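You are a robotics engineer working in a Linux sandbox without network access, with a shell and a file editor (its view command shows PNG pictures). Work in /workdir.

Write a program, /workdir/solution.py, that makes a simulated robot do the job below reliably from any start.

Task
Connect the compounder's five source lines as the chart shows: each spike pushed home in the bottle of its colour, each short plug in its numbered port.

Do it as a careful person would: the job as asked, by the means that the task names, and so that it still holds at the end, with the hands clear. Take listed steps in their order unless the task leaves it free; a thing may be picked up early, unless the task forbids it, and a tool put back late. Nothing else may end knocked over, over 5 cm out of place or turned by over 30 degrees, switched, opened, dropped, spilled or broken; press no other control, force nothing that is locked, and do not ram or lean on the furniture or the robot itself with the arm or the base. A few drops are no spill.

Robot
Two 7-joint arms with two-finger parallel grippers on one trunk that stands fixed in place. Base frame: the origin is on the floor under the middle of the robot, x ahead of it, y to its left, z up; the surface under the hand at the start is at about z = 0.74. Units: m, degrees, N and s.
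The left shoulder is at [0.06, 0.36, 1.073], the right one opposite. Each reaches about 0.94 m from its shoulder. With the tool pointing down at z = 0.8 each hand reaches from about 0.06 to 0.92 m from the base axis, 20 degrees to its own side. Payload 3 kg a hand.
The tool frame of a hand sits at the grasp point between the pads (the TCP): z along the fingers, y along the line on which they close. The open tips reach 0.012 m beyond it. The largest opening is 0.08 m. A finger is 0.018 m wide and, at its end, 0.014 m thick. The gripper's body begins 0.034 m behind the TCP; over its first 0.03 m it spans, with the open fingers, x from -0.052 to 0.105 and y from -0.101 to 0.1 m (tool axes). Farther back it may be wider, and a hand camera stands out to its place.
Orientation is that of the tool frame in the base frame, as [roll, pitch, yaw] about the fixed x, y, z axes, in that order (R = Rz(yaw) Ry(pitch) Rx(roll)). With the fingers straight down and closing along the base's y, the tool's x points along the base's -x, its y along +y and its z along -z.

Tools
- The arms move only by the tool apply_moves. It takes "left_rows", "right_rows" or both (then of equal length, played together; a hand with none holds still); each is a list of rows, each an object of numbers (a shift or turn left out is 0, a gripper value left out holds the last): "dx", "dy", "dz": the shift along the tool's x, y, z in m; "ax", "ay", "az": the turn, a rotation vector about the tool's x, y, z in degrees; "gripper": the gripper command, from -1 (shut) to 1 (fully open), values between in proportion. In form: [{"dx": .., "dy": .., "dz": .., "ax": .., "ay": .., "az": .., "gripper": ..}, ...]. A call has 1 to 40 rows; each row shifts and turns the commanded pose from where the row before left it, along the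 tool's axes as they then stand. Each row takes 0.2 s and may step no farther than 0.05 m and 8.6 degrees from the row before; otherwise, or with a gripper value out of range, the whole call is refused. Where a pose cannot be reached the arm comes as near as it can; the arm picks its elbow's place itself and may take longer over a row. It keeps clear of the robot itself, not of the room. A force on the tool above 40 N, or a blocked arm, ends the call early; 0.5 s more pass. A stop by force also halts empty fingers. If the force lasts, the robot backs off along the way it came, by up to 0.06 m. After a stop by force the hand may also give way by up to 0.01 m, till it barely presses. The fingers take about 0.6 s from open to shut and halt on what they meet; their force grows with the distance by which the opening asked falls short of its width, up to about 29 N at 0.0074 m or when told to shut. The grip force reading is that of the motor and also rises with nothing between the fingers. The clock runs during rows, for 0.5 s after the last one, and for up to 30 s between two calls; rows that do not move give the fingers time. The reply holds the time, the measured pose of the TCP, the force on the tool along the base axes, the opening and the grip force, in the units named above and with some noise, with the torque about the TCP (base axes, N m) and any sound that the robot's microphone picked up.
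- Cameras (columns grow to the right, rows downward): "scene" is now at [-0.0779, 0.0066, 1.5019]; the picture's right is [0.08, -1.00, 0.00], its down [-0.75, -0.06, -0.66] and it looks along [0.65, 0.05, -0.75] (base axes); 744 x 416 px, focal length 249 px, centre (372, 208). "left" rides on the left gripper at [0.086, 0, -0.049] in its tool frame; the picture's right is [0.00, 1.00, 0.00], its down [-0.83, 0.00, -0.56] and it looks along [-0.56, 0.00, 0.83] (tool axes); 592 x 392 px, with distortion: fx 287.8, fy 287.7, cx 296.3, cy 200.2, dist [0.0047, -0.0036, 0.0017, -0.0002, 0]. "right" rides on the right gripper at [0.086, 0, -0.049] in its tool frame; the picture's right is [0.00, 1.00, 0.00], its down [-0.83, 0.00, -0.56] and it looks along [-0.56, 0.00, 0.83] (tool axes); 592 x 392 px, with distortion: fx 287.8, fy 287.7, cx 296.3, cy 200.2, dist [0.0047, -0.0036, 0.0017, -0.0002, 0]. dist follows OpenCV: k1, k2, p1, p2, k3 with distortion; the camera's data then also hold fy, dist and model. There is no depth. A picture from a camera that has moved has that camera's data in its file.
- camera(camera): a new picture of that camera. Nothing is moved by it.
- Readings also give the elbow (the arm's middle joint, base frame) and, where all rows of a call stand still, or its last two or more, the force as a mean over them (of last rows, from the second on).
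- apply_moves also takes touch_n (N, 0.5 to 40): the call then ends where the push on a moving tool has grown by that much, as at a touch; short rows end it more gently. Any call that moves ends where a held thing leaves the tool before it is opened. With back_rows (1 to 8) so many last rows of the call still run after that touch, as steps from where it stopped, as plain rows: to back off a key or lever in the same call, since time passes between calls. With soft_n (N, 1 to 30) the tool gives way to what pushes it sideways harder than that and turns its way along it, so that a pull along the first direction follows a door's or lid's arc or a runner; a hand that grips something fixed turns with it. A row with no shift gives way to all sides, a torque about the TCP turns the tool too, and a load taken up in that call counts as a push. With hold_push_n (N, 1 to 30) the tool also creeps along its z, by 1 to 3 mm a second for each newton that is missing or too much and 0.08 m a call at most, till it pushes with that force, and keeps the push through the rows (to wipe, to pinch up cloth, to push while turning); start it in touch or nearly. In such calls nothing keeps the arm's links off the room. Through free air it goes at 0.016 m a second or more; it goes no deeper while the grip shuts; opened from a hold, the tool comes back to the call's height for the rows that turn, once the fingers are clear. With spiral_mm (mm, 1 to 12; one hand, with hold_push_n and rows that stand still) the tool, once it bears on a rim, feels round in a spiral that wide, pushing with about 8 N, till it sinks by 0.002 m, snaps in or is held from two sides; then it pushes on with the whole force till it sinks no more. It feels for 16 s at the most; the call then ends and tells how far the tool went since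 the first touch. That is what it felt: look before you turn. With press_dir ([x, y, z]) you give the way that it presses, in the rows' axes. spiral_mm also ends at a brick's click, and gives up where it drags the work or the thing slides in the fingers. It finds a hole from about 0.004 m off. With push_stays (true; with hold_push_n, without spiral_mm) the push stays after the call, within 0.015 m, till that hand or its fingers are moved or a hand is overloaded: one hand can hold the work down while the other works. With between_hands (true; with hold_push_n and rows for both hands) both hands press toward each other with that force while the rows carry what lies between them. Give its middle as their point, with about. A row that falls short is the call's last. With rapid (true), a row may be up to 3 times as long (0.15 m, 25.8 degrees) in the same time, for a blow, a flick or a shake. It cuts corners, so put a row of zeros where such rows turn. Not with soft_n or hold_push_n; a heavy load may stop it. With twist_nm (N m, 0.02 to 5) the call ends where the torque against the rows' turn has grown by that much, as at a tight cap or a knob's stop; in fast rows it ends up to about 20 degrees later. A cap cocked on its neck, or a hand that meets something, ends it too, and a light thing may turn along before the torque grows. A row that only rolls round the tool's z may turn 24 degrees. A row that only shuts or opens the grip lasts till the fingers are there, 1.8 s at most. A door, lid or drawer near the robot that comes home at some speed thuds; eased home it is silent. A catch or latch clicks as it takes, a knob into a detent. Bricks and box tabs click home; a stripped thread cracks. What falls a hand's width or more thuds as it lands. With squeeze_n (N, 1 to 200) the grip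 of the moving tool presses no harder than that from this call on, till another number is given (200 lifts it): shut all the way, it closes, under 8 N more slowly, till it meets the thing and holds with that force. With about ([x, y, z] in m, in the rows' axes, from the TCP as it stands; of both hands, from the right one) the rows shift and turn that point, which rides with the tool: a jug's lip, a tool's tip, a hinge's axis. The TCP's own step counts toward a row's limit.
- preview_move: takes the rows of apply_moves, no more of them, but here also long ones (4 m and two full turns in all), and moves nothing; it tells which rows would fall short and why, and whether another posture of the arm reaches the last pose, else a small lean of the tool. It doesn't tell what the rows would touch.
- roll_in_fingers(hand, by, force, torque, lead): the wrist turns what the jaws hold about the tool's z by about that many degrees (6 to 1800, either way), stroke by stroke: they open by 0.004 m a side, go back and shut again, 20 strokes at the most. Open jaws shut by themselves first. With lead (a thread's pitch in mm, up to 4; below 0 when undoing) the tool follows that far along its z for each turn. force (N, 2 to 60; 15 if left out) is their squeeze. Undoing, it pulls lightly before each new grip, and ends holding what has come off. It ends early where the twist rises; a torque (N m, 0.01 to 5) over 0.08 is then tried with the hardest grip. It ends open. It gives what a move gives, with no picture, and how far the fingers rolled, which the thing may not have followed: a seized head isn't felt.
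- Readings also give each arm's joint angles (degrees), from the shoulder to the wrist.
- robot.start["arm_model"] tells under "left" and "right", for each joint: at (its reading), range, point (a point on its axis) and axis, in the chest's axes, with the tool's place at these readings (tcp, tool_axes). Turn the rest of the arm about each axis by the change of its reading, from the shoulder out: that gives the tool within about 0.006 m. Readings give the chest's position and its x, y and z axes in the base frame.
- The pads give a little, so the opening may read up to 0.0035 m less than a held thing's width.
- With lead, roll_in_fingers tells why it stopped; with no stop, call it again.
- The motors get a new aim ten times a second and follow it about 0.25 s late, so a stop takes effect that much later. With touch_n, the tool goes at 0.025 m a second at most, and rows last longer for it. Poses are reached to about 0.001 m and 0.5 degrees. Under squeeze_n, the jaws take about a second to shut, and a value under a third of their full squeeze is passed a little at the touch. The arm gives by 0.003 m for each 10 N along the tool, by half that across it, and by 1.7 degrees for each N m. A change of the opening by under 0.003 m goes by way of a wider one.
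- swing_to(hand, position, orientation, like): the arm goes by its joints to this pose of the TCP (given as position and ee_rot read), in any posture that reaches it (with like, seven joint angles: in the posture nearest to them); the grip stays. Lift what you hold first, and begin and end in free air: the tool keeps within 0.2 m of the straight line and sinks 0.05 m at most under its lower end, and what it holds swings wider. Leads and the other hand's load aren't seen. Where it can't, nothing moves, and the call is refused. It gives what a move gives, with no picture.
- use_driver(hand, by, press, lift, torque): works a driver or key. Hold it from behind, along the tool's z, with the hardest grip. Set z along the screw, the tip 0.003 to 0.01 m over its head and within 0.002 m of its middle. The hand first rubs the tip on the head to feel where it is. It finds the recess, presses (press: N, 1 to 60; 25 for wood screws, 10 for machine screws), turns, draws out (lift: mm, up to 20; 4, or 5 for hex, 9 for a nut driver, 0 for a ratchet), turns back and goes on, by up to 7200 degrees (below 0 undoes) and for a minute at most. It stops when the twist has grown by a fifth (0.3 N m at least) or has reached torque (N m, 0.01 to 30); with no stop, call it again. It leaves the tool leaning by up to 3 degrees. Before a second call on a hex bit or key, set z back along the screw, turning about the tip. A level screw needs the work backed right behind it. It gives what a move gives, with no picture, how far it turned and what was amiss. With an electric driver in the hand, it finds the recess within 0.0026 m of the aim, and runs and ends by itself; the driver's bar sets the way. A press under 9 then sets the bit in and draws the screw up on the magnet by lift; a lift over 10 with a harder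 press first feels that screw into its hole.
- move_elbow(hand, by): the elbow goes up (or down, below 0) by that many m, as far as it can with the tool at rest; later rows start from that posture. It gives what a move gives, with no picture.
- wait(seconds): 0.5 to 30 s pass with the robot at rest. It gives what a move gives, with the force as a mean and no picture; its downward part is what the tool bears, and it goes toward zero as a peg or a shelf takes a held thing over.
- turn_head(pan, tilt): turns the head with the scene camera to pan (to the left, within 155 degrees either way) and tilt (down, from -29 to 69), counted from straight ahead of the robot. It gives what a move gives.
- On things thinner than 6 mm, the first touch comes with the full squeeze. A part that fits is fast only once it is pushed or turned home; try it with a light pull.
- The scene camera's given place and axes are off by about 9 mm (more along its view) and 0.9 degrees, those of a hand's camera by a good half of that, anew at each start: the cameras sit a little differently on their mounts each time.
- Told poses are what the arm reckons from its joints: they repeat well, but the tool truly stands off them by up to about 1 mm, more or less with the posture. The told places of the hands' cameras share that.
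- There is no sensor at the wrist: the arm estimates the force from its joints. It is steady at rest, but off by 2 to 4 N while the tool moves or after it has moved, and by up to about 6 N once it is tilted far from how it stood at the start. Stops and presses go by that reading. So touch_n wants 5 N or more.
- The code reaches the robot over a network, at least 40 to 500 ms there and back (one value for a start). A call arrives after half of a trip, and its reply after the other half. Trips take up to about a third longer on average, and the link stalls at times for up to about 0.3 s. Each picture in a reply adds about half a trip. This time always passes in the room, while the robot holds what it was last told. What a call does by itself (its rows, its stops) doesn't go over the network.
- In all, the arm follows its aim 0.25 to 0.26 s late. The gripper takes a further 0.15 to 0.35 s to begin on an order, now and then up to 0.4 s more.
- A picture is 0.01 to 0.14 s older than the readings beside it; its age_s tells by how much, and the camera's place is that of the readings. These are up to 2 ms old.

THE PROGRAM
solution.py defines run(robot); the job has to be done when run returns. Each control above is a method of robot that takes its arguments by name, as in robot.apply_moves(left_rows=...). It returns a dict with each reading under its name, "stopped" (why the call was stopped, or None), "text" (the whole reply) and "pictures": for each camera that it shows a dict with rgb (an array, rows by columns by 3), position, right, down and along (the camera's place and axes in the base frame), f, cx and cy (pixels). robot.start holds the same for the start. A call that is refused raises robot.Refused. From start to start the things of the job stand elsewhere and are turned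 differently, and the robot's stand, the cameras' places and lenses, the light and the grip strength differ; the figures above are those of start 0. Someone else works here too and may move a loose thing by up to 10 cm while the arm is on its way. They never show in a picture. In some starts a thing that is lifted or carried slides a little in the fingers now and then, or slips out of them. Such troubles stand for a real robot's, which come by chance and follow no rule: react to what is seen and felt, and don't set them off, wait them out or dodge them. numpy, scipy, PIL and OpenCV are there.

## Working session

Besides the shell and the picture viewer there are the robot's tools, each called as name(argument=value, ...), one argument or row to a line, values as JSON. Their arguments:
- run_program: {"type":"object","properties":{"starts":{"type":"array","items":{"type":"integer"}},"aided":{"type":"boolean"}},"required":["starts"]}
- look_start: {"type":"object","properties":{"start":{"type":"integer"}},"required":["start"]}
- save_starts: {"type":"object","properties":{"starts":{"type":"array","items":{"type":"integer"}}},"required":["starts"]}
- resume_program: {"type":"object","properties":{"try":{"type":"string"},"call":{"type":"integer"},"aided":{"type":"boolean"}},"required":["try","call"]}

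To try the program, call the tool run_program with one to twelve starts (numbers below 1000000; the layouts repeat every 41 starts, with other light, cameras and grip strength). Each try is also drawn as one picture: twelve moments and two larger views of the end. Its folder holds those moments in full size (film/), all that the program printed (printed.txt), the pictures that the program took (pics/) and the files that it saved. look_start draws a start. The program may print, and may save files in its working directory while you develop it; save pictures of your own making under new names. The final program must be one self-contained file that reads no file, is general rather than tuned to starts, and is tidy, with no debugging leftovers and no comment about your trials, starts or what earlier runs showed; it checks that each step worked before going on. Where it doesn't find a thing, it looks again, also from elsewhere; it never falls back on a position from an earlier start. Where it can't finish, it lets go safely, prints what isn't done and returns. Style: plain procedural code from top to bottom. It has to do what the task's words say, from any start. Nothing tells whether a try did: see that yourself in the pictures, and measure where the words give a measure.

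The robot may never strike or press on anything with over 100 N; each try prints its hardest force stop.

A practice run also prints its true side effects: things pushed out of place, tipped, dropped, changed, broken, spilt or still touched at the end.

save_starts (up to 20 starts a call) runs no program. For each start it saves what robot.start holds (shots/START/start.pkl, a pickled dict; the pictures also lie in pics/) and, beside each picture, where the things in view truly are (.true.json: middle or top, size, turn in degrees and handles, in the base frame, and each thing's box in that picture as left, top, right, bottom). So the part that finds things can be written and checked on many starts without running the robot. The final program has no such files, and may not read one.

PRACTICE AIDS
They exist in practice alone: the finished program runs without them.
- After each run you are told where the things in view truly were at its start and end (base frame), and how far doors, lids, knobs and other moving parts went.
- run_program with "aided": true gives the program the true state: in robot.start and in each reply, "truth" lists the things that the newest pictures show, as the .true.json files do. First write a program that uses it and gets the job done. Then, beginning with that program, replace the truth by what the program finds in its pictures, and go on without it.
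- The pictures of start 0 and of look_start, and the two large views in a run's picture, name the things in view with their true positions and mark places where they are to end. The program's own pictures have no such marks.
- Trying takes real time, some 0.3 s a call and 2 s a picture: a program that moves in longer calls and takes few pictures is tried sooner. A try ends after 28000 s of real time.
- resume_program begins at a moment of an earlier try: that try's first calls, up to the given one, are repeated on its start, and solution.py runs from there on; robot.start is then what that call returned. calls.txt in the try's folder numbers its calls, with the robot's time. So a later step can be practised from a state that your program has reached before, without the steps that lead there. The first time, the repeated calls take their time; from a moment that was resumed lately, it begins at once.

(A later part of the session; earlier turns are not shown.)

```bash
cd /workdir; cat src/d_map.py src/e_plan.py
```

```text
# ---------------------------------------------------------------- map of the table

def new_map():
    x, y = np.meshgrid(np.arange(MAP_SHAPE[0]), np.arange(MAP_SHAPE[1]), indexing="ij")
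    state.update(
        cells=np.stack([MAP_ORIGIN[0] + x * CELL, MAP_ORIGIN[1] + y * CELL, np.full(MAP_SHAPE, TABLE + 0.003)], -1),
        coloured={colour: np.zeros(MAP_SHAPE, bool) for colour in HUES},
        marked=np.ones(MAP_SHAPE, bool),        # anything but bare table, and all that has not been seen
        on_table=np.ones(MAP_SHAPE, bool), shots=[], lines={})


def on_map(layer, points):
    """Values of a map layer at points; the map's border stands for all beyond it."""
    cells = np.clip(np.rint((points[..., :2] - MAP_ORIGIN) / CELL).astype(int), 0, np.subtract(MAP_SHAPE, 1))
    return layer[cells[..., 0], cells[..., 1]]


def distance_to(mask):
    return cv2.distanceTransform((~mask).astype(np.uint8), cv2.DIST_L2, cv2.DIST_MASK_5) * CELL


def table_in_view(hand, shot):
    """1 for the pixels that may show the table, 0 for those of the fingers and the compounder."""
    free = np.zeros(shot["image"].shape[:2], np.float32)
    free[3:-3, 3:-3] = 1.0
    position, orientation = pose(hand)
    gap = opening(hand) / 2 - 0.004
    tips = np.array([[0.011, side, FINGERTIP + 0.002] for side in (-gap, gap)])
    (first, row), (last, _) = project(shot, position + tips @ orientation.T).astype(int)
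    free[row:, :first] = free[row:, last:] = 0.0
    for depths, half_width, top in (((-0.001, HOUSING_DEPTH), UNIT_HALF_WIDTH, HOUSING_Z),
                                    ((HOUSING_DEPTH, UNIT_DEPTH - 0.01), UNIT_HALF_WIDTH - 0.01, CAP_Z + 0.003)):
        corners = on_unit(*np.meshgrid(depths, [-half_width, half_width], [TABLE, top])).reshape(-1, 3)
        cv2.fillConvexPoly(free, cv2.convexHull(np.rint(project(shot, corners)).astype(np.int32)), 0.0)
    return free


def absorb(hand, shot):
    """Enter what the picture that a hand has just taken shows of the table into the map."""
    pixels = project(shot, state["cells"])
    offsets = state["cells"] - camera_pose(shot)[0]
    seen = ((sample(table_in_view(hand, shot), pixels) > 0.99)
            & (np.hypot(offsets[..., 0], offsets[..., 1]) < -1.4 * offsets[..., 2]))
    smooth = cv2.GaussianBlur(shot["image"], (0, 0), 0.7)
    for colour, strength in colour_maps(sample(smooth, pixels), narrower_than=15).items():
        coloured = strength > np.maximum(0.12, 0.45 * cv2.dilate(strength, np.ones((5, 5), np.uint8)))
        state["coloured"][colour][seen] = coloured[seen]
    light = np.log(cv2.GaussianBlur(shot["image"].mean(2), (0, 0), 1.4) + 0.05)
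    marked = (np.hypot(*np.gradient(light)) > 0.04) | (chroma(cv2.blur(smooth, (3, 3)))[0] > 0.09)
    state["marked"][seen] = (sample(marked.astype(np.float32), pixels) > 0.5)[seen]
    state["shots"] = [dict(shot, margin=distance_to(~seen))] + state["shots"][:11]


def find_table_edge():
    """Fit the table's near edge to the first marks on the way from the free table to the robot."""
    x, y = state["cells"][..., 0], state["cells"][..., 1]
    columns = np.abs(y[0]) < 0.4
    edge = np.where(state["marked"] & (x < 0.36), x, 0.0).max(0)[columns]
    fit = least_squares(lambda line: line[0] + line[1] * y[0, columns] - edge, [np.median(edge), 0.0],
                        loss="cauchy", f_scale=0.004)
    state["on_table"] = x > fit.x[0] + fit.x[1] * y + 0.012


def follow_cable(points):
    """Distance along a cable for each of its points, and the middles of the gaps in it."""
    distances = cdist(points, points)
    links = minimum_spanning_tree(distances).toarray()
    graph = np.where(distances < 0.0065, distances, links)
    end = dijkstra(graph, directed=False, indices=0).argmax()
    first, second = np.nonzero(links > 0.003)
    return dijkstra(graph, directed=False, indices=end), (points[first] + points[second]) / 2


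def fit_connector(shot, colour, near):
    """Kind, place and heading of a connector that lies near a point of a picture, or None."""
    cell, half = 0.0005, 0.05
    steps = np.arange(-half, half, cell)
    dx, dy = np.meshgrid(steps, steps)
    origin = at_height(near, AXIS_Z["spike"])
    patch = sample(shot["image"], project(shot, origin + np.stack([dx, dy, 0.0 * dx], -1)))
    strength = cv2.GaussianBlur(colour_maps(patch)[colour], (0, 0), 1.2)
    strength = np.minimum(strength, 0.8 * np.percentile(strength[80:120, 80:120], 75))

    def values(image, poses, ahead, left):
        points = in_base(frames(poses, poses[:, 2]), ahead.ravel(), left.ravel(), 0.0)
        return sample(image, (points[..., :2] + half) / cell)
    ahead, left = np.meshgrid(np.arange(-0.028, 0.021, 0.001), np.arange(-0.012, 0.0121, 0.001))
    half_width = np.select([ahead > BODY / 2, ahead > -BODY / 2, ahead > -BODY / 2 - 0.008], [-1.0, 0.008, 0.0035], 0.002)
    template = cv2.GaussianBlur(np.clip((half_width - np.abs(left)) / 0.001 + 0.5, 0.0, 1.0), (0, 0), 0.8).ravel()
    template = (template - template.mean()) / np.linalg.norm(template - template.mean())
    best = np.zeros(3)
    for shift, turn, turns in ((0.005, 172.5, 24), (0.002, 9.0, 7), (0.0007, 3.0, 7)):
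        shifts = np.linspace(-shift, shift, 5)
        poses = best + np.stack(np.meshgrid(shifts, shifts, np.linspace(-turn, turn, turns)), -1).reshape(-1, 3)
        found = values(strength, poses, ahead, left)
        found -= found.mean(1, keepdims=True)
        scores = found @ template / (np.linalg.norm(found, axis=1) + 1e-6)
        best = poses[scores.argmax()]
    if scores.max() < 0.85:
        return None

    def brightness(ahead, left):
        return np.median(values(patch.min(2), best[None], *np.meshgrid(ahead, left)))
    flange = brightness([0.0165, 0.018, 0.0195], [-0.005, -0.004, 0.004, 0.005])
    pin = brightness([0.026, 0.029, 0.032, 0.035], [0.0])
    white = (flange + pin) / 2 / brightness([0.02, 0.025, 0.03, 0.035], [-0.013, 0.013])
    return "spike" if white > 1.1 else "plug", origin + [best[0], best[1], 0.0], best[2]


def trace(colour):
    """The longest thin thing of a colour on the map, with the connectors that can be made out; or None."""
    mask = state["coloured"][colour] & state["on_table"]
    bridged = distance_to(mask) < np.where(state["marked"], 0.022, 0.008)
    groups = cv2.connectedComponents(bridged.astype(np.uint8))[1]
    line = None
    for group, size in enumerate(np.bincount(groups[mask])):
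        if 120 < size < 2200:
            cells = mask & (groups == group)
            along, gaps = follow_cable(state["cells"][cells])
            if along.max() > max(0.12, size * CELL ** 2 / 0.025, line["along"].max() if line else 0.0):
                line = dict(mask=cells, points=state["cells"][cells], along=along, gaps=gaps, thick=[], ends={})
    if line is None:
        return None
    bulk = cv2.GaussianBlur(line["mask"].astype(np.float32), (0, 0), 2.7)[line["mask"]]
    while bulk.max() > 0.62 and len(line["thick"]) < 4:
        near = line["points"][bulk.argmax()]
        bulk[level_distance(line["points"], near) < 0.019] = 0.0
        line["thick"].append(near)
        shot = next((shot for shot in state["shots"] if on_map(shot["margin"], near) > 0.03), None)
        connector = shot and fit_connector(shot, colour, near)
        if connector:
            line["ends"].setdefault(connector[0], connector[1:])
    return line


def reach_of(line):
    """The cells in which a line, its shadow or the white part of its spike may leave marks."""
    cells = distance_to(line["mask"]) < 0.015
    for near in line["thick"]:
        cells |= level_distance(state["cells"], near) < 0.05
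    return cells


def read_map():
    """Trace the lines on the map; all other marks are obstacles."""
    state["lines"] = {colour: line for colour in HUES if (line := trace(colour))}
    obstacles = state["marked"] & state["on_table"]
    for line in state["lines"].values():
        obstacles &= ~reach_of(line)
    obstacles = cv2.morphologyEx(obstacles.astype(np.uint8), cv2.MORPH_OPEN, np.ones((2, 2), np.uint8)) > 0
    depth, side = in_frame(state["unit"], state["cells"])
    for margin, solid in ((0.016, False), (0.0, True)):     # the compounder's own outline is known better
        half_width = np.where(solid & (depth > HOUSING_DEPTH), UNIT_HALF_WIDTH - 0.012, UNIT_HALF_WIDTH + margin)
        obstacles[(depth > -margin) & (depth < UNIT_DEPTH + margin) & (np.abs(side) < half_width)] = solid
    state["room"] = distance_to(obstacles)
    state["edge_room"] = distance_to(~state["on_table"])


def forget(colour):
    """Take a line off the map, as it is about to move."""
    line = state["lines"].pop(colour, None)
    if line:
        state["marked"] &= ~reach_of(line)
        state["coloured"][colour] &= ~reach_of(line)


def survey(hand, target):
    """Look down on a part of the table and bring the map up to date."""
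    use(hand)
    rise(hand, HOVER_Z)
    offset, along = state["lens"][hand]
    tilts = np.arange(-30.0, 16.0, 5.0)
    usable = downward_posture(hand, target - tool(0.0, tilts) @ (0.4 * along + offset), 0.0, tilts)[1] > 10.0
    absorb(hand, look_at(hand, target, 0.4, 0.0, tilts[usable.argmax()], width=0.08))
    read_map()


def survey_side(hand):
    """Look at the table beside the compounder and in front of it, on a hand's own side."""
    middle = state["unit"][1]
    survey(hand, np.array([0.68, middle + 0.31 * SIDE[hand], TABLE]))
    survey(hand, np.array([0.38, middle + 0.22 * SIDE[hand], TABLE]))


def survey_table():
    for hand in sorted(HANDS, key=lambda hand: hand != state["hand"]):
        survey_side(hand)


# ---------------------------------------------------------------- planning

def port_of(colour, before=0.0):
    return on_unit(-before, SLOTS[state["chart"].index(colour)], PORT_Z)


def cap_of(colour):
    return on_unit(BOTTLE_DEPTH, SLOTS[state["bottles"].index(colour)], CAP_Z)


def anchor_of(colour):
    """Where a line's cable leaves its seated end, or None if it is loose."""
    if (colour, "plug") in state["seated"]:
        return port_of(colour, 0.04)
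    if (colour, "spike") in state["seated"]:
        return cap_of(colour) + 0.05 * UP
    return None


def turning_point(colour):
    """The place in front of the compounder where a hand turns level for this line's spike, and back."""
    return at_height((port_of(colour) + cap_of(colour)) / 2 - 0.18 * toward(state["unit"][2]), HOVER_Z)


def level_posture(hand, colour):
    """Best heading and joint angles for a level hand at a bottle, with their worth; None if there are none."""
    turns = np.repeat([-12.0, -6.0, 0.0, 6.0, 12.0], 24)
    yaws = state["unit"][2] + turns
    angles = LEVEL_POSTURE + np.random.default_rng(0).normal(0.0, 20.0, (len(turns), 7))
    margins = []
    for place in (cap_of(colour) + 0.06 * UP, cap_of(colour) + 0.02 * UP, turning_point(colour)):
        angles, margin = inverse(hand, place, level_tool(yaws), angles)
        margins.append(margin)
    margin = np.min(margins[1:], 0)
    worth = np.minimum(margin, 30.0) - 0.05 * np.abs(angles - LEVEL_POSTURE).max(1) - 0.5 * np.abs(turns)
    best = np.where(margin > 8.0, worth, -np.inf).argmax()
    return (yaws[best], angles[best], worth[best]) if margin[best] > 8.0 else None


def plan_seating():
    """Note for each connector which hands can seat it, the better one first."""
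    state["level"] = {(hand, colour): level_posture(hand, colour) for hand in HANDS for colour in HUES}
    state["able"] = {}
    for colour in HUES:
        state["able"][colour, "plug"] = [hand for hand in HANDS
                                         if within_reach(hand, port_of(colour, 0.01), state["unit"][2])]
        state["able"][colour, "spike"] = sorted((hand for hand in HANDS if state["level"][hand, colour]),
                                                key=lambda hand: -state["level"][hand, colour][2])


def hand_room(points, yaws):
    """How far the body and camera of a hand that is down on the table stay from all obstacles."""
    body = np.meshgrid(np.linspace(-0.03, 0.03, 4), np.linspace(-0.101, 0.101, 11))
    camera = np.meshgrid(np.linspace(-0.105, 0.052, 9), np.linspace(-0.05, 0.05, 6))
    ahead, left = (np.r_[a.ravel(), b.ravel()] for a, b in zip(body, camera))
    return on_map(state["room"], in_base(frames(points, yaws), ahead, left, 0.0)).min(1)


def can_grasp(hand, points, yaws, *spare):
    return np.all([within_reach(hand, at_height(points, z), yaws, *spare) for z in (GRASP_Z, LOOK_Z, HOVER_Z)], 0)


def untried(points, yaws):
    """Whether grasps differ from all those that have failed."""
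    fresh = np.ones(np.shape(yaws), bool)
    for point, yaw in state["failed"]:
        fresh &= (level_distance(points, point) > 0.01) | (np.abs(angle_between(yaws, yaw) - 90.0) < 70.0)
    return fresh


def white_parts(line):
    """Points on the flange and pin of a line's spike."""
    if "spike" not in line["ends"]:
        return np.zeros((0, 3))
    place, yaw = line["ends"]["spike"]
    return in_base((*place[:2], yaw), np.array([0.022, 0.022, 0.022, 0.028, 0.034, 0.039]),
                   np.array([-0.008, 0.0, 0.008, 0.0, 0.0, 0.0]), TABLE)


def points_of(colours):
    """Points on these lines, and one far away so that there is always a nearest."""
    lines = [line for colour, line in state["lines"].items() if colour in colours]
    return np.vstack([[[-1.0, 0.0, TABLE]]] + [line["points"] for line in lines] + [white_parts(line) for line in lines])


def other_lines(colour):
    return points_of(set(HUES) - {colour})


def gap_to(points, places):
    return cKDTree(points[:, :2]).query(places[..., :2])[0]


def lies_under(colour, other):
    """Whether another line crosses over this one: it was laid later, or it makes a gap in this one."""
    line, later = state["lines"][colour], state["laid"][other] - state["laid"][colour]
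    spots = line["points"] if later > 0 else line["gaps"] if later == 0 else []
    return other != colour and len(spots) > 0 and cdist(spots, state["lines"][other]["points"]).min() < 0.004


def connector_grasp(colour, kind):
    """Hand, point, heading and opening for a connector that can be picked up and seated; else None."""
    line = state["lines"].get(colour)
    if not line or kind not in line["ends"]:
        return None
    place, yaw = line["ends"][kind]
    point, width = place - GRIP_BACK[kind] * toward(yaw), WIDTH[kind] + 0.008
    own = np.vstack([line["points"], white_parts(line)])
    for points, half_width in ((own, 0.014), (other_lines(colour), 0.0)):
        ahead, left = np.abs(in_frame((*point[:2], yaw), points))
        if np.any((ahead < 0.012) & (left >= half_width) & (left < width / 2 + 0.0155)):
            return None
    ahead, left = in_frame((*place[:2], yaw), other_lines(colour))
    if np.any((ahead > -0.025) & (ahead < TIP[kind] + 0.002) & (np.abs(left) < 0.008)):
        return None
    if hand_room(point[None], np.array([yaw]))[0] < 0.012 or not untried(point, yaw):
        return None
    hands = [hand for hand in state["able"][colour, kind] if can_grasp(hand, point, yaw)]
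    if kind == "plug":
        hands.sort(key=lambda hand: -SIDE[hand] * point[1])
    hands.sort(key=lambda hand: level_distance(pose(hand)[0], point) > 0.03)
    return (hands[0], point, yaw, width) if hands else None


def free_lengths(colour):
    """For each point of a line, how far it is along the cable from the end that hangs lowest from a pinch there."""
    line, anchor = state["lines"][colour], anchor_of(colour)
    sides = np.array([line["along"], line["along"].max() - line["along"]])
    if anchor is None:
        return LINE - sides.min(0)
    ends = line["points"][sides.argmin(1)]
    if "spike" in line["ends"]:
        return sides[level_distance(ends, line["ends"]["spike"][0]).argmin()] + 0.025
    gaps = level_distance(ends, anchor)
    return np.maximum(LINE - 0.04 - gaps.min() - sides[gaps.argmin()], 0.05)


def cable_grasp(colour):
    """Hand, point, heading and opening to pinch a line's cable; None if there is no room anywhere."""
    line = state["lines"].get(colour)
    if not line:
        return None
    own, foreign = line["points"], other_lines(colour)
    picks = np.argsort(line["along"])[::10]
    near = cdist(own[picks], own) < 0.007
    spots = near @ own / near.sum(1, keepdims=True)
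    ends = np.array(line["thick"] + [own[line["along"].argmin()], own[line["along"].argmax()]])
    usable = (cdist(spots, ends).min(1) > 0.03) & (gap_to(foreign, spots) > 0.012)
    if anchor_of(colour) is not None:
        usable &= level_distance(spots, anchor_of(colour)) > 0.06
    if not usable.any():
        return None
    turns = np.arange(0.0, 360.0, 15.0)
    spots, picks = np.repeat(spots[usable], len(turns), 0), np.repeat(picks[usable], len(turns))
    yaws = np.tile(turns, usable.sum())
    foreign = np.vstack([white_parts(line), foreign])
    ahead, left = np.abs(in_frame(frames(spots, yaws), np.vstack([own, foreign[gap_to(own, foreign) < 0.05]])))
    left[ahead > 0.012] = 1.0
    outside = left[:, len(own):].min(1, initial=1.0)
    left = left[:, :len(own)]
    widths = np.full(len(spots), 0.022)
    for _ in range(4):      # open wider till no finger comes down on the line itself
        beside = np.where(left < widths[:, None] / 2 + 0.016, left, 0.0).max(1)
        widths = np.maximum(widths, 2.0 * beside + 0.01)
    inside = left < widths[:, None] / 2
    doubled = np.any(inside & (np.abs(line["along"] - line["along"][picks, None]) > 0.045), 1) | (inside.sum(1) > 75)
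    spare = np.minimum(np.where(inside, 1.0, left).min(1), outside) - widths / 2 - 0.014
    room = hand_room(spots, yaws)
    wanted = LINE / 2 if anchor_of(colour) is None else 0.1
    worth = (6.0 * np.minimum(spare, 0.008) + 3.0 * np.minimum(room, 0.035) - 3.0 * widths - 0.15 * doubled
             - 0.5 * np.abs(free_lengths(colour)[picks] - wanted))
    worth[(widths > 0.056) | (spare < 0.002) | (room < 0.007) | ~untried(spots, yaws)] = -np.inf
    worths = []
    for hand in HANDS:
        stays = (level_distance(spots, pose(hand)[0]) < 0.012) & (angle_between(yaws, heading(hand)) < 16.0)
        worths.append(np.where(can_grasp(hand, spots, yaws), worth + 0.05 * (stays + SIDE[hand] * spots[:, 1]), -np.inf))
    which, i = np.unravel_index(np.argmax(worths), (2, len(spots)))
    return (HANDS[which], spots[i], yaws[i], widths[i]) if np.isfinite(worths[which][i]) else None


def table_spots():
    """Spots on the free table that have room for a hand."""
    spots = state["cells"][::10, ::10].reshape(-1, 3)
    return spots[(on_map(state["room"], spots) > 0.08) & (on_map(state["edge_room"], spots) > 0.04)
                 & (spots[:, 0] < 0.72)]


def lane_worth(colour, kind, places, yaws, lanes, spread=0.0):
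    """How good it is to lay a line along lanes, so that an end comes to lie at places with these headings.

    A doubled line lies by spread to either side of its lane.
    """
    others = other_lines(colour)
    loose = points_of([other for other in HUES if other != colour and anchor_of(other) is None])
    end = in_base(frames(places, yaws), np.array([-0.04, 0.0, 0.04]), 0.0, TABLE)
    worth = (1.5 * np.minimum(gap_to(others, end).min(1) - spread, 0.07)
             + 0.5 * np.minimum(gap_to(others, lanes) - spread, 0.04).mean(1)
             + 3.0 * np.minimum(gap_to(loose, lanes).min(1) - spread, 0.035)
             + 2.0 * np.minimum(hand_room(places, yaws) - spread, 0.05)
             + 3.0 * np.minimum(on_map(state["edge_room"], np.hstack([end, lanes])).min(1) - spread, 0.055)
             + 3.0 * np.minimum(on_map(state["room"], lanes).min(1) - spread, 0.03))
    for gain, spare, spare_turn in ((0.1, 0.0, 0.0), (0.05, 0.015, 10.0), (0.03, 0.03, 20.0)):
        worth += gain * np.any([can_grasp(hand, places, yaws, spare + spread / 2, spare_turn)
                                for hand in state["able"][colour, kind]], 0)
    return worth


def passable(hand, points, yaws):
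    """Whether a hand reaches all of each row of poses without having to unwind its wrist."""
    return within_reach(hand, points, yaws).all(1) & (np.abs(np.diff(wrist_turn(hand, points, yaws))) < 120.0).all(1)


def plug_route(hand, colour):
    """Poses from overhead down to a port, along which a hand that holds the plug lays the line out.

    The route is as long as the line, so that no slack is left to go astray.
    """
    lead, first, pause, second = (grid.reshape(-1, 1) for grid in np.meshgrid(
        np.arange(0.0, 0.21, 0.025), np.arange(-150.0, 151.0, 15.0), [0.0, 0.06], [-90.0, -45.0, 0.0, 45.0, 90.0]))
    stride, bend = 0.02, np.radians(0.06)       # bend: the cable that a degree of turn takes up
    along = np.arange(0.0, LINE - 0.06, stride)
    again = lead + bend * np.abs(first) + pause
    yaws = state["unit"][2] + 180.0 + sum(np.sign(turn) * np.clip((along - start) / bend, 0.0, np.abs(turn))
                                          for start, turn in ((lead, first), (again, second)))
    lanes = port_of(colour, 0.05) + stride * (np.cumsum(toward(yaws), 1) - toward(yaws))
    route = at_height(lanes, PORT_Z + 0.03 + (CARRY_Z - PORT_Z - 0.03) * (along / along[-2]) ** 0.85)[:, :-1]
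    depth, side = in_frame(state["unit"], lanes)
    open_slots = [slot for slot, other in zip(SLOTS, state["chart"]) if other != colour and anchor_of(other) is None]
    before_port = np.any([np.abs(side - slot) < 0.02 for slot in open_slots + [np.inf]], 0)
    worth = (lane_worth(colour, "spike", lanes[:, -1], yaws[:, -1], lanes)
             - 0.4 * np.where(before_port, np.maximum(depth + 0.17, 0.0), 0.0).max(1)
             - 0.0002 * (np.abs(first) + 1.5 * np.abs(second))[:, 0] - 0.05 * lanes[:, -1, 0])
    usable = passable(hand, route, yaws[:, :-1] + 180.0) & ((again + bend * np.abs(second))[:, 0] < along[-1] - 0.1)
    if not usable.any():
        raise Setback(f"there is no lane for the {colour} line")
    i = np.where(usable, worth, -np.inf).argmax()
    return route[i, ::-1], yaws[i, -2::-1] + 180.0


def cable_route(hand, colour, kind):
    """Point overhead, last point and heading for a hand that pinches a cable, to lay it out so that an end lies well."""
    line, anchor, position = state["lines"][colour], anchor_of(colour), pose(hand)[0]
    lengths, distances = free_lengths(colour), level_distance(line["points"], position)
    hang = lengths[distances.argmin()]
    if anchor is None:
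        spread, twists = 0.04, [90.0, -90.0]
    else:
        freer = line["points"][np.where(distances < 0.02, lengths, np.inf).argmin()] - position
        spread, twists = 0.0, [0.0 if freer @ toward(heading(hand)) > 0.0 else 180.0]
    spots = table_spots()
    spot, outward, twist = (grid.ravel() for grid in np.meshgrid(range(len(spots)), np.arange(0.0, 360.0, 20.0), twists))
    places, yaws = spots[spot], outward + twist
    lanes = places[:, None] - np.linspace(0.0, hang - 0.05, 8)[:, None] * toward(outward)[:, None]
    route = np.stack([at_height(places + 0.01 * toward(outward), TABLE + hang + 0.06),
                      at_height(lanes[:, -1], GRASP_Z + 0.016)], 1)
    usable = (passable(hand, route, yaws[:, None]) & (hand_room(route[:, 1], yaws) > 0.025)
              & (on_map(state["edge_room"], route[:, 1]) > 0.04))
    if anchor is not None:
        usable &= ((np.linalg.norm(route - anchor, axis=2).max(1) < LINE - 0.07 - hang)
                   & (angle_between(outward, bearing(places - anchor)) < 80.0))
    if not usable.any():
        raise Setback(f"there is no free place for the {colour} line")
    places, outward, lanes, route, yaws = (values[usable] for values in (places, outward, lanes, route, yaws))
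    worth = (lane_worth(colour, kind, places, outward, lanes, spread) - 0.03 * level_distance(places, position)
             - 0.00004 * angle_between(yaws, heading(hand)))
    return *route[worth.argmax()], yaws[worth.argmax()]


def resting_place(hand, colour):
    """A free spot near a hand where it can put down what it holds of a line."""
    position = pose(hand)[0]
    spots = table_spots()
    yaws = np.full(len(spots), heading(hand))
    usable = can_grasp(hand, spots, yaws) & (hand_room(spots, yaws) > 0.02)
    if anchor_of(colour) is not None:
        usable &= level_distance(spots, anchor_of(colour)) < 0.28
    worth = (np.minimum(gap_to(other_lines(colour), spots), 0.06) + np.minimum(on_map(state["edge_room"], spots), 0.12)
             - 0.2 * level_distance(spots, position))
    return spots[np.where(usable, worth, -np.inf).argmax()] if usable.any() else position
```

```bash
cd /workdir; cat src/f_work.py src/z_main.py; cat dev/dbg.py; cat dev/env.py; cat dev/t5.py dev/t4.py dev/lg.sh dev/sh.py dev/zoom.py
```

```text
# ---------------------------------------------------------------- picking up and putting down

def pick_up(colour, part, plan):
    """Close a hand on a connector or the cable. Gives the hand, or None if a close look shows no way to."""
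    grasp = plan()
    for _ in range(4):
        if grasp is None:
            return None
        hand, point, yaw, width = grasp
        use(hand)
        if level_distance(pose(hand)[0], point) > 0.03 or angle_between(heading(hand), yaw) > 20.0:
            rise(hand, HOVER_Z)
            fly(hand, at_height(point, HOVER_Z), yaw, width=width)
            lift_elbow(hand)
        move(hand, at_height(point, LOOK_Z), tool(yaw), step=0.03)
        absorb(hand, take(hand))
        read_map()
        grasp = plan()
        if grasp and grasp[0] == hand and level_distance(grasp[1], point) < 0.015 and angle_between(grasp[2], yaw) < 20.0:
            state["failed"].append(grasp[1:3])
            close_on(colour, part, *grasp)
            state["failed"].pop()
            return hand
    return None


def close_on(colour, part, hand, point, yaw, width):
    """Go down to the table with the fingers round a part and close them."""
    move(hand, at_height(point, GRASP_Z + 0.05), tool(yaw), step=0.03, width=width)
    move(hand, at_height(point, GRASP_Z + 0.022), tool(yaw), step=0.015)
    touched = not slide(hand, at_height(point, GRASP_Z), tool(yaw), step=0.004, touch_n=8.0)
    if part == "cable" and not touched:
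        touched = not slide(hand, at_height(point, GRASP_Z - 0.005), step=0.001, touch_n=6.0)
    if pose(hand)[0][2] > GRASP_Z + 0.0012:
        raise Setback(f"a finger came down on something beside the {colour} {part}")
    for _ in range(3):
        if touched:
            slide(hand, pose(hand)[0] + 0.001 * UP)     # pads that touch the table stick on it
        touched = not grip(hand, 0.0)
        if not touched:
            break
    low, high = (0.001, 0.009) if part == "cable" else (WIDTH[part] - 0.0055, WIDTH[part] + 0.0015)
    if not low < opening(hand) < high:
        raise Setback(f"the fingers did not close on the {colour} {part}")
    state["held"] = part
    state["laid"][colour] = max(state["laid"].values()) + 1


def holding(hand):
    return state["held"] is not None and opening(hand) > (0.0008 if state["held"] == "cable" else 0.009)


def check_hold(hand, colour):
    if not holding(hand):
        raise Setback(f"the {colour} {state['held']} slipped out of the fingers")


def let_go(hand, width=0.03):
    grip(hand, width)
    state["held"] = None


def hoist(hand, overhead, yaw):
    """Lift a line till it hangs free, and take it round the compounder's front to a point overhead."""
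    position, yaw_now = pose(hand)[0], heading(hand)
    inward = toward(shoulder_bearing(hand, position) + 180.0)
    tops = at_height(position + np.arange(0.0, 0.4, 0.02)[:, None] * inward, overhead[2])
    top = tops[within_reach(hand, tops, yaw_now).argmax()]
    travel(hand, np.array([position + 0.08 * UP, top]), np.full(2, yaw_now), step=0.03, ramp=3)
    front = on_unit(-0.12, np.array([-1.0, 1.0]) * UNIT_HALF_WIDTH, 0.0)[:, 0].min()
    if top[0] > front and on_map(state["room"], np.linspace(top, overhead, 20)).min() < 0.1:
        fly(hand, np.array([front, top[1], top[2]]), yaw_now, step=0.03, ramp=6)
    fly(hand, overhead, yaw, step=0.03, ramp=6)


def shift_line(colour, kind):
    """Pinch a line's cable and lay it out afresh, so that this end can be picked up."""
    hand = pick_up(colour, "cable", lambda: cable_grasp(colour))
    if hand is None:
        raise Setback(f"the {colour} line cannot be taken where it lies")
    source = pose(hand)[0]
    overhead, finish, yaw = cable_route(hand, colour, kind)
    forget(colour)
    if anchor_of(colour) is None:
        hoist(hand, overhead, yaw)
    else:
        lifted = source + 0.08 * UP + 0.03 * toward(bearing(anchor_of(colour) - source))
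        travel(hand, np.array([lifted, overhead]), np.array([heading(hand), yaw]), step=0.02, ramp=4)
    check_hold(hand, colour)
    route = np.array([overhead - 0.075 * UP, finish + 0.024 * UP, finish])
    travel(hand, route, np.full(3, yaw), step=0.02, ramp=3)
    let_go(hand)
    look_back(hand, (overhead + finish) / 2, source)


def look_back(hand, place, source):
    """Look at where a line has been laid, and at where it came from."""
    survey(hand, at_height(place, TABLE))
    if level_distance(place, source) > 0.12:
        survey(hand, at_height(source, TABLE))


# ---------------------------------------------------------------- seating

def push_home(hand, colour, kind, home):
    """Feel for the hole with the held connector and push till it snaps."""
    check_hold(hand, colour)
    since = len(state["sounds"])
    send(hand, [{}] * 3, spiral_mm=4.0, hold_push_n=PUSH[kind], press_dir=[-1.0, 0.0, 0.0])
    position, orientation = pose(hand)
    entered = (position - home) @ orientation[:, 0] < 0.7 * (TIP[kind] - HOME[kind])
    for force in (25.0, 30.0, 30.0):
        if entered and not heard("snap", since):
            send(hand, [{}] * 6, hold_push_n=force, press_dir=[-1.0, 0.0, 0.0])
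    if not heard("snap", since):
        if kind == "plug" or not entered:
            raise Setback(f"the {colour} {kind} did not go in")
        press_afresh(hand, home)        # a spike that is half in would lift its bottle if it were drawn back
        if not heard("snap", since):
            state["stuck"].add((colour, kind))
    state["seated"].add((colour, kind))
    let_go(hand)


def press_afresh(hand, home):
    """Take a new hold on a spike that stands in its bottle, and push it on."""
    since = len(state["sounds"])
    for _ in range(3):
        grip(hand, 0.024)
        slide(hand, home + 0.007 * UP, step=0.004)
        grip(hand, 0.0)
        slide(hand, home - 0.012 * UP, step=0.002, touch_n=35.0)
        if heard("snap", since):
            return


def seat_plug(hand, colour):
    """Lay the line out in front of the compounder, and push the plug that a hand has picked up into its port."""
    source, yaw = pose(hand)[0], state["unit"][2]

    def before_port(distance):
        return port_of(colour, distance + GRIP_BACK["plug"]) + (source[2] - AXIS_Z["plug"]) * UP
    forget(colour)
    if anchor_of(colour) is None:
        route, yaws = plug_route(hand, colour)
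        hoist(hand, route[0], yaws[0])
        check_hold(hand, colour)
        travel(hand, route[1:], yaws[1:], step=0.02, ramp=3)
    else:
        route = before_port(0.1)[None]
        rise(hand, LOOK_Z)
        fly(hand, before_port(0.05) + 0.04 * UP, yaw, step=0.025)
    move(hand, before_port(0.042), tool(yaw))
    slide(hand, before_port(TIP["plug"] + 0.0045), tool(yaw), step=0.004, touch_n=10.0)
    push_home(hand, colour, "plug", before_port(HOME["plug"]))
    slide(hand, pose(hand)[0] + 0.05 * UP)
    look_back(hand, route[len(route) // 4], source)


def seat_spike(hand, colour):
    """Turn a hand level, so that the spike it has picked up points down, and push that into its bottle."""
    source = pose(hand)[0]
    yaw, angles, _ = state["level"][hand, colour]
    ahead, level = toward(yaw), level_tool(yaw)
    cap = cap_of(colour) - (source[2] - AXIS_Z["spike"]) * ahead
    forget(colour)
    inward = toward(bearing(turning_point(colour) - source))
    route = np.array([source + 0.04 * UP + 0.01 * inward, source + 0.11 * UP + 0.07 * inward, turning_point(colour)])
    travel(hand, route, np.array([heading(hand), heading(hand), state["unit"][2]]), step=0.03, ramp=2)
    check_hold(hand, colour)
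    lift_elbow(hand, stages=3)
    change_posture(hand, turning_point(colour), level, angles, stages=3)
    check_hold(hand, colour)
    move(hand, cap - 0.05 * ahead + 0.075 * UP, level)
    move(hand, cap + 0.06 * UP, level)
    slide(hand, cap + (TIP["spike"] + 0.003) * UP, level, step=0.004, touch_n=10.0)
    push_home(hand, colour, "spike", cap + HOME["spike"] * UP)
    leave_bottle(hand, colour)
    if open_ends():
        survey(hand, at_height((source + port_of(colour, 0.2)) / 2, TABLE))


def leave_bottle(hand, colour):
    """Draw a level hand back from the bottles and turn its fingers down again."""
    position, orientation = pose(hand)
    if in_frame(state["unit"], position)[0] > 0.0:
        slide(hand, position - 0.035 * orientation[:, 2], step=0.015)
    place, yaw = turning_point(colour), state["unit"][2]
    if not state["held"]:
        place = place + 0.05 * UP
    slide(hand, place)
    angles = inverse(hand, place, tool(yaw), DOWN_POSTURE)[0][0]
    change_posture(hand, place, tool(yaw), angles, stages=3 if state["held"] else 1)


def tidy_up(colour):
    """After a setback: bring the working hand back to pointing down, empty and above the table."""
    hand = state["hand"]
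    position, orientation = pose(hand)
    depth, side = in_frame(state["unit"], position)
    if not holding(hand):
        let_go(hand, max(0.022, opening(hand) + 0.008))
    elif depth > -0.05 and abs(side) < UNIT_HALF_WIDTH:
        slide(hand, position + 0.03 * orientation[:, 0], step=0.01)
    if orientation[2, 2] > -0.8:
        leave_bottle(hand, colour)
    if state["held"]:
        rise(hand, GRASP_Z + 0.08)
        spot = resting_place(hand, colour)
        fly(hand, at_height(spot, GRASP_Z + 0.08), heading(hand), step=0.025)
        move(hand, at_height(spot, GRASP_Z + 0.025))
        slide(hand, at_height(spot, GRASP_Z + 0.003), step=0.004, touch_n=8.0)
        let_go(hand)
    rise(hand, HOVER_Z)


# ---------------------------------------------------------------- the job

def begin(robot):
    start = robot.start
    state.update(robot=robot, reading=start, sounds=[], model=start["arm_model"], lens={},
                 chest=np.array(start["chest position"]), chest_axes=np.array(start["chest axes"]).T,
                 mount={camera: np.zeros(6) for camera in ("scene",) + HANDS}, units={}, print={}, hand="left",
                 chart=list(HUES), seated=set(), stuck=set(), held=None, failed=[],
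                 laid=dict.fromkeys(HUES, 0), setbacks=dict.fromkeys(HUES, 0))
    for hand in HANDS:
        position, orientation = pose(hand)
        camera = start["pictures"][hand]
        state["lens"][hand] = (orientation.T @ (camera["position"] - position), orientation.T @ camera["along"])
    new_map()


def get_bearings():
    """Read the chart and the bottles, calibrate both hands and map the table."""
    for hand in HANDS:
        park(hand)
    state["chart"] = find_unit_and_chart()
    for hand in HANDS:
        state["bottles"] = read_bottles(calibrate(hand))
        survey_side(hand)
    find_table_edge()
    read_map()
    plan_seating()


def look_for(colour):
    """Look over the table, and then farther out, till a line shows."""
    survey_table()
    places = [(0.42, 0.0), (0.36, 0.5), (0.6, 0.55), (0.8, 0.3), (0.36, -0.5), (0.6, -0.55), (0.8, -0.3)]
    for x, y in places:
        if colour not in state["lines"]:
            survey(HANDS[y < 0.0], np.array([x, y, TABLE]))


def open_ends():
    """The connectors that are not seated yet: plugs before spikes."""
    return [(colour, kind) for kind in ("plug", "spike") for colour in state["chart"]
            if (colour, kind) not in state["seated"]]


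def next_end():
    """The open end to work on: of a line that lies on top, can be picked up as it is, and was laid last."""
    ends = open_ends()

    def cost(end):
        colour, kind = end
        if colour not in state["lines"]:
            return 2.0 + 2.0 * state["setbacks"][colour]
        covered = any(lies_under(colour, other) for other in state["lines"] if (other, kind) in ends)
        awkward = 0.0 if connector_grasp(colour, kind) else 1.0 if cable_grasp(colour) else 5.0
        return 3.0 * covered + awkward + 0.8 * state["setbacks"][colour] - 0.01 * state["laid"][colour]
    return min((end for end in ends if end[1] == ends[0][1]), key=cost)


def work_on(colour, kind):
    """Seat a connector if it can be picked up as it lies; else lay its line out afresh."""
    if colour not in state["lines"]:
        look_for(colour)
    hand = pick_up(colour, kind, lambda: connector_grasp(colour, kind))
    if hand is None:
        shift_line(colour, kind)
    elif kind == "plug":
        seat_plug(hand, colour)
    else:
        seat_spike(hand, colour)


def attempt(step, *arguments):
    """Carry out a step. False, with the reason printed, if it didn't work."""
    try:
        step(*arguments)
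    except (Setback, state["robot"].Refused) as setback:
        print(f"Setback: {setback}.")
        return False
    return True


def connect_lines():
    for _ in range(45):
        if not open_ends() or sum(state["setbacks"].values()) > 12:
            return
        colour, kind = next_end()
        if not attempt(work_on, colour, kind):
            state["setbacks"][colour] += 1
            if not any(attempt(tidy_up, colour) for _ in range(3)):
                return
            attempt(survey_table)


def run(robot):
    begin(robot)
    if any(attempt(get_bearings) for _ in range(3)):
        connect_lines()
    if state["held"]:
        let_go(state["hand"])
    for hand in HANDS:
        attempt(park, hand)
    for colour, kind in open_ends() + sorted(state["stuck"]):
        print(f"Not done: the {colour} {kind} is not seated.")


# ------------------------------------------------------------ development only
import pickle, time, functools, traceback
np.set_printoptions(precision=4,suppress=True,linewidth=200)
LOG=open('log.txt','w',buffering=1); NSHOT=[0]; NMAP=[0]
def log(*a): print(f"[{state['reading']['t']:.0f}]",*a,file=LOG)
def take(camera):
    r=state['robot'].camera(camera=camera); shot=dict(r['pictures'][camera],camera=camera); NSHOT[0]+=1
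    state['truth']=r.get('truth')
    pickle.dump(dict(shot=shot,truth=r.get('truth'),reading={k:v for k,v in state['reading'].items() if k not in('pictures','truth')},
        unit=state.get('unit'),mount=dict(state['mount']),seated=set(state['seated'])),open(f's{NSHOT[0]:03d}.pkl','wb'))
    log('   shot',NSHOT[0],camera)
    return balanced(shot)
COL=dict(red=(255,0,0),yellow=(255,220,0),green=(0,200,0),blue=(40,90,255),purple=(200,0,255))
def mapview():
    im=np.full(MAP_SHAPE+(3,),150,np.uint8); im[state['marked']]=120; im[state['room']==0]=40; im[~state['on_table']]=(110,80,60)
    for c in HUES: im[state['coloured'][c]]=np.array(COL[c])//2
    px=lambda p:(int(round((p[1]-MAP_ORIGIN[1])/CELL)),int(round((p[0]-MAP_ORIGIN[0])/CELL)))
    for c,l in state['lines'].items(): im[l['mask']]=COL[c]
    for c,l in state['lines'].items():
        for k,(p,h) in l['ends'].items(): cv2.line(im,px(p),px(p+0.04*toward(h)),(255,255,255) if k=='spike' else (0,0,0),2)
    if ROUTE[0] is not None:
        for p in ROUTE[0]: cv2.circle(im,px(p),1,(0,255,255),-1)
    return im
_read_map=read_map
def read_map():
    _read_map(); cv2.imwrite(f'm{NSHOT[0]:03d}.png',mapview()[::-1,::-1,::-1])
_keep=keep
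def keep(reply):
    _keep(reply)
    ex=[l for l in reply['text'].splitlines() if l.startswith('heard')]
    st=(reply["stopped"] or "").replace("; the commanded pose is now the measured one","").replace("stopped in ","")[:90]
    if (st or ex) and "as was asked" not in st and not ("sank" in st and ex): log("   !",st,ex,np.array(reply[state["hand"]+"_position"]),reply[state["hand"]+"_force"])
    return reply
def traced(name,show=False):
    f=globals()[name]
    def g(*a,**k):
        if not show: log(name,*[x for x in a if not callable(x)])
        try: r=f(*a,**k)
        except Exception as e:
            if not getattr(e,'told',0): log('  FAIL in',name,type(e).__name__,e,pose(state['hand'])[0],joints(state['hand']),opening(state['hand'])); e.told=1
            raise
        if show: log('  ',name,'->',r)
        return r
    globals()[name]=g
for n in ('work_on','shift_line','tidy_up','look_for','leave_bottle','press_afresh','survey_table'): traced(n)
for n in ('cable_route',): traced(n,True)
ROUTE=[None]
_plug_route=plug_route
def plug_route(hand,colour):
    r,y=_plug_route(hand,colour); ROUTE[0]=r; log('   route',r[0],y[0].round(),'spike at',(r[0]-0.02*toward(y[0]))[:2]); return r,y
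_seat_plug=seat_plug
def seat_plug(hand,colour):
    _seat_plug(hand,colour); l=state['lines'].get(colour)
    if l and 'spike' in l['ends'] and ROUTE[0] is not None:
        r=ROUTE[0]; y=bearing(r[0]-r[1]); p,h=l['ends']['spike']
        log('   landed',np.round(in_frame((*(r[0]+0.02*toward(y))[:2],y),p),3),round((h-y+180)%360-180),'graspable' if connector_grasp(colour,'spike') else 'NOT graspable')
    else: log('   landed ?')
_push_home=push_home
def push_home(hand,colour,kind,home):
    n=len(state['sounds']); t=state['reading']['t']; _push_home(hand,colour,kind,home); p,o=pose(hand)
    log('   pushed',colour,kind,((p-home)@o).round(4),state['sounds'][n:],round(state['reading']['t']-t))
_change_posture=change_posture
def change_posture(hand,goal,orientation,angles,stages=1):
    if abs(orientation[2,2])>0.9 and abs(pose(hand)[1][2,2])>0.9: log('   elbow',hand,joints(hand).round(),stages)
    _change_posture(hand,goal,orientation,angles,stages)
_attempt=attempt
def attempt(step,*a):
    ok=_attempt(step,*a)
    if not ok: log('  SETBACK in',getattr(step,'__name__',''),a)
    return ok
_close_on=close_on
def close_on(colour,part,hand,point,yaw,width):
    o=''
    for t in state['truth'] or []:
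        if t['name']==f'{colour} line {part}':
            ht=(t['yaw']+90-yaw+90)%180-90+yaw; e=point+GRIP_BACK[part]*toward(yaw)-(np.array(t['centre'])-toward(ht)*(0.004 if part=='plug' else 0.013))
            o=f"err {e@toward(ht)*1e3:.1f} {e@toward(ht+90)*1e3:.1f} {yaw-ht:.0f} z {t['centre'][2]} tilt {t.get('tilt')}"
    log('   grasp',hand,point[:2],round(yaw),round(width,3),o)
    _close_on(colour,part,hand,point,yaw,width); log('   closed',opening(hand),pose(hand)[0][2].round(4))
import glob,pickle,sys,time
exec(''.join(open(f).read() for f in sorted(glob.glob('/workdir/src/*.py'))))
np.set_printoptions(precision=4,suppress=True,linewidth=200)
class Rb: pass
def init(s=0):
    r=Rb(); r.start=pickle.load(open(f'/workdir/shots/{s}/start.pkl','rb')); begin(r); return r
def u8(im): return np.clip(im*125,0,255).astype(np.uint8)
def grid(ims,cols,out,scale=1):
    H=max(i.shape[0] for i in ims);W=max(i.shape[1] for i in ims)
    ims=[np.pad(i,((0,H-i.shape[0]+2),(0,W-i.shape[1]+2),(0,0))) for i in ims]
    while len(ims)%cols: ims.append(ims[0]*0)
    g=np.vstack([np.hstack(ims[i:i+cols]) for i in range(0,len(ims),cols)])
    cv2.imwrite(out,cv2.resize(g,None,fx=scale,fy=scale,interpolation=cv2.INTER_AREA)[:,:,::-1])
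def shot_of(f):
    d=pickle.load(open(f,'rb')); d['shot']=balanced(d['shot']); return d
DEBUG=[]
def load(f):
    d=shot_of(f); state.update(unit=d['unit'],mount=d['mount'],reading=d['reading']); return d
COL=dict(red=(255,0,0),yellow=(255,220,0),green=(0,200,0),blue=(40,90,255),purple=(200,0,255))
def mapview():
    im=np.full(MAP_SHAPE+(3,),150,np.uint8); im[state['marked']]=120; im[state['room']==0]=40; im[~state['on_table']]=(110,80,60)
    for c in HUES: im[state['coloured'][c]]=np.array(COL[c])//2
    px=lambda p:(int(round((p[1]-MAP_ORIGIN[1])/CELL)),int(round((p[0]-MAP_ORIGIN[0])/CELL)))
    for c,l in state['lines'].items():
        im[l['mask']]=COL[c]
    for c,l in state['lines'].items():
        for k,(p,h) in l['ends'].items(): cv2.line(im,px(p),px(p+0.04*toward(h)),(255,255,255) if k=='spike' else (0,0,0),2)
    return im
def survey_offline(s):
    fs=sorted(glob.glob(f'/workdir/runs/017_start{s}/s*.pkl')); new_map(); T={}
    for i in (7,6,14,13):
        d=load(fs[i]); absorb(d['shot']['camera'],d['shot']); T.update({t['name']:t for t in d['truth']})
    find_table_edge(); read_map(); return T
LAY=(0,1,2,4,5,6,9,10,16,17,18,19)
exec(open('dev/env.py').read())
init(0); ims=[]
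for r in sys.argv[1:]:
    fs=sorted(glob.glob(f'runs/{r}/s*.pkl'))
    for h,i,j in (('left',1,6),('right',8,13)):
        s=shot_of(fs[i])['shot']; d=load(fs[j]); assert s['camera']==h; state['print'][h]=housing_print(s,state['unit'],0.0); state['units'][h]=state['unit']
        ims.append(np.repeat((state['print'][h]*500).astype(np.uint8)[...,None],3,2))
    o=[]
    for i,f in enumerate(fs[2:52],3):
        mt=dict(state['mount']); d=load(f); state['mount']=mt; s=d['shot']; state['unit']=U=state['units'][s['camera']]
        vis=project(s,on_unit(*np.meshgrid([0.01,0.04,0.08],np.linspace(-.14,.14,9)),HOUSING_Z)); v=np.mean((vis[...,0]>0)&(vis[...,0]<592)&(vis[...,1]>0)&(vis[...,1]<392))
        if v<0.15: continue
        t0=time.time(); u=find_housing(s)
        o.append(f"{i}:v{v:.1f} s{DEBUG[-1]:.2f} "+('' if u is None else '%.1f %.1f %.1f'%(*(np.array(in_frame(U,u))*1e3),u[2]-U[2])))
    print(r,' | '.join(o),time.time()-t0)
grid(ims,2,'v/a.png',1.5)
exec(open('dev/env.py').read())
ims=[]
px=lambda p:(int(round((p[1]-MAP_ORIGIN[1])/CELL)),int(round((p[0]-MAP_ORIGIN[0])/CELL)))
def paint(c,pts,ends):
    m=np.zeros(MAP_SHAPE,np.uint8); cv2.polylines(m,[np.array([px(p) for p in pts])],False,1,2); m=m>0
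    P=state['cells'][m]; al,g=follow_cable(P)
    state['lines'][c]=dict(mask=m,points=P,along=al,gaps=g,thick=[],ends=ends)
for s in LAY:
    init(s); T=survey_offline(s); state['chart']=list(np.random.default_rng(s).permutation(list(HUES))); state['bottles']=['red','yellow','blue','green','purple']
    plan_seating(); o=f'{s} '; im=mapview(); t0=time.time(); R=dict(state['reading']); state['reading']=R
    for h in HANDS: R[h+'_position']=[0.44,0.74*SIDE[h],1.1]; R[h+'_ee_rot']=[180,0,180]
    for n in range(5):
        c,_=next_end(); g=connector_grasp(c,'plug'); o+=f' | {c[0]}{state["chart"].index(c)+1} '
        if not g:
            g=cable_grasp(c)
            if not g: o+='NONE'; h='left' if state['lines'][c]['points'][0,1]>0 else 'right'
            else:
                h=g[0]; R[h+'_position']=g[1]; R[h+'_ee_rot']=[180,0,g[2]+180]; o+=f'pinch w{g[3]:.3f} '
                ov,fi,yw=cable_route(h,c,'plug'); cv2.arrowedLine(im,px(fi),px(ov),COL[c],1); o+=f'h{ov[2]-.8:.2f} '
                hs=[k for k in state["able"][c,"plug"] if can_grasp(k,ov,bearing(ov-fi))]; hs.sort(key=lambda k:-SIDE[k]*ov[1]); h=hs[0]
        else: h=g[0]
        state['lines'].pop(c); r,y=plug_route(h,c); p=r[0]-0.02*toward(y[0]); paint(c,np.vstack([p,r]),{'spike':(at_height(p,0.7475),y[0]+180)})
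        state['seated'].add((c,'plug')); state['laid'][c]=n+1
        cv2.polylines(im,[np.array([px(q) for q in np.vstack([p,r])])],False,COL[c],2); cv2.circle(im,px(p),5,(255,255,255),-1); cv2.putText(im,str(n),px(p),0,0.6,(0,0,0),2)
        o+=h[0]+(' ok' if connector_grasp(c,'spike') else ' BAD')
    print(o,f'{time.time()-t0:.1f}s'); ims.append(im[::-1,::-1][100:,100:800])
grid(ims,3,'v/a.png',0.76)
# lg.sh run from to
grep -v -e leave_bottle -e 'hoist ->' -e 'close_on ->' -e 'as was asked' -e "sank.*snap" /workdir/runs/$1/log.txt | sed 's/; the commanded pose is now the measured one//; s/np.float64//; s/array//g' | cut -c1-220 | awk -F'[][]' -v a=${2:-0} -v b=${3:-99999} '$2>=a && $2<=b' | awk '/   shot/{printf "(%s) ",$3; next}{print}'
# sh.py run cols scale shots...   (mNN for a map)
exec(open('/workdir/dev/env.py').read())
r=sys.argv[1]; ims=[]
for a in sys.argv[4:]:
    if a[0]=='m': im=cv2.resize(cv2.imread(f'runs/{r}/m{int(a[1:]):03d}.png')[:,:,::-1],None,fx=0.66,fy=0.66,interpolation=cv2.INTER_AREA)
    else: im=np.ascontiguousarray(pickle.load(open(f'runs/{r}/s{int(a):03d}.pkl','rb'))['shot']['rgb'])
    im=np.ascontiguousarray(im); cv2.putText(im,a,(4,16),0,0.6,(255,255,0),2); ims.append(im)
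grid(ims,int(sys.argv[2]),'v/a.png',float(sys.argv[3]))
# zoom.py run x y z half shots...
exec(open('/workdir/dev/env.py').read())
init(0); r=sys.argv[1]; P=np.array(list(map(float,sys.argv[2:5]))); half=float(sys.argv[5]); ims=[]
for a in sys.argv[6:]:
    d=load(f'runs/{r}/s{int(a):03d}.pkl'); s=d['shot']; u,v=project(s,P); h=half*s['f']/((P-s['position'])@s['along'])
    M=np.array([[h/200,0,u-h],[0,h/200,v-h]]); im=cv2.warpAffine(np.ascontiguousarray(s['rgb']),M,(400,400),flags=cv2.INTER_CUBIC|cv2.WARP_INVERSE_MAP)
    cv2.putText(im,a,(4,16),0,0.6,(255,255,0),2); ims.append(im)
grid(ims,4,'v/a.png',1)
```

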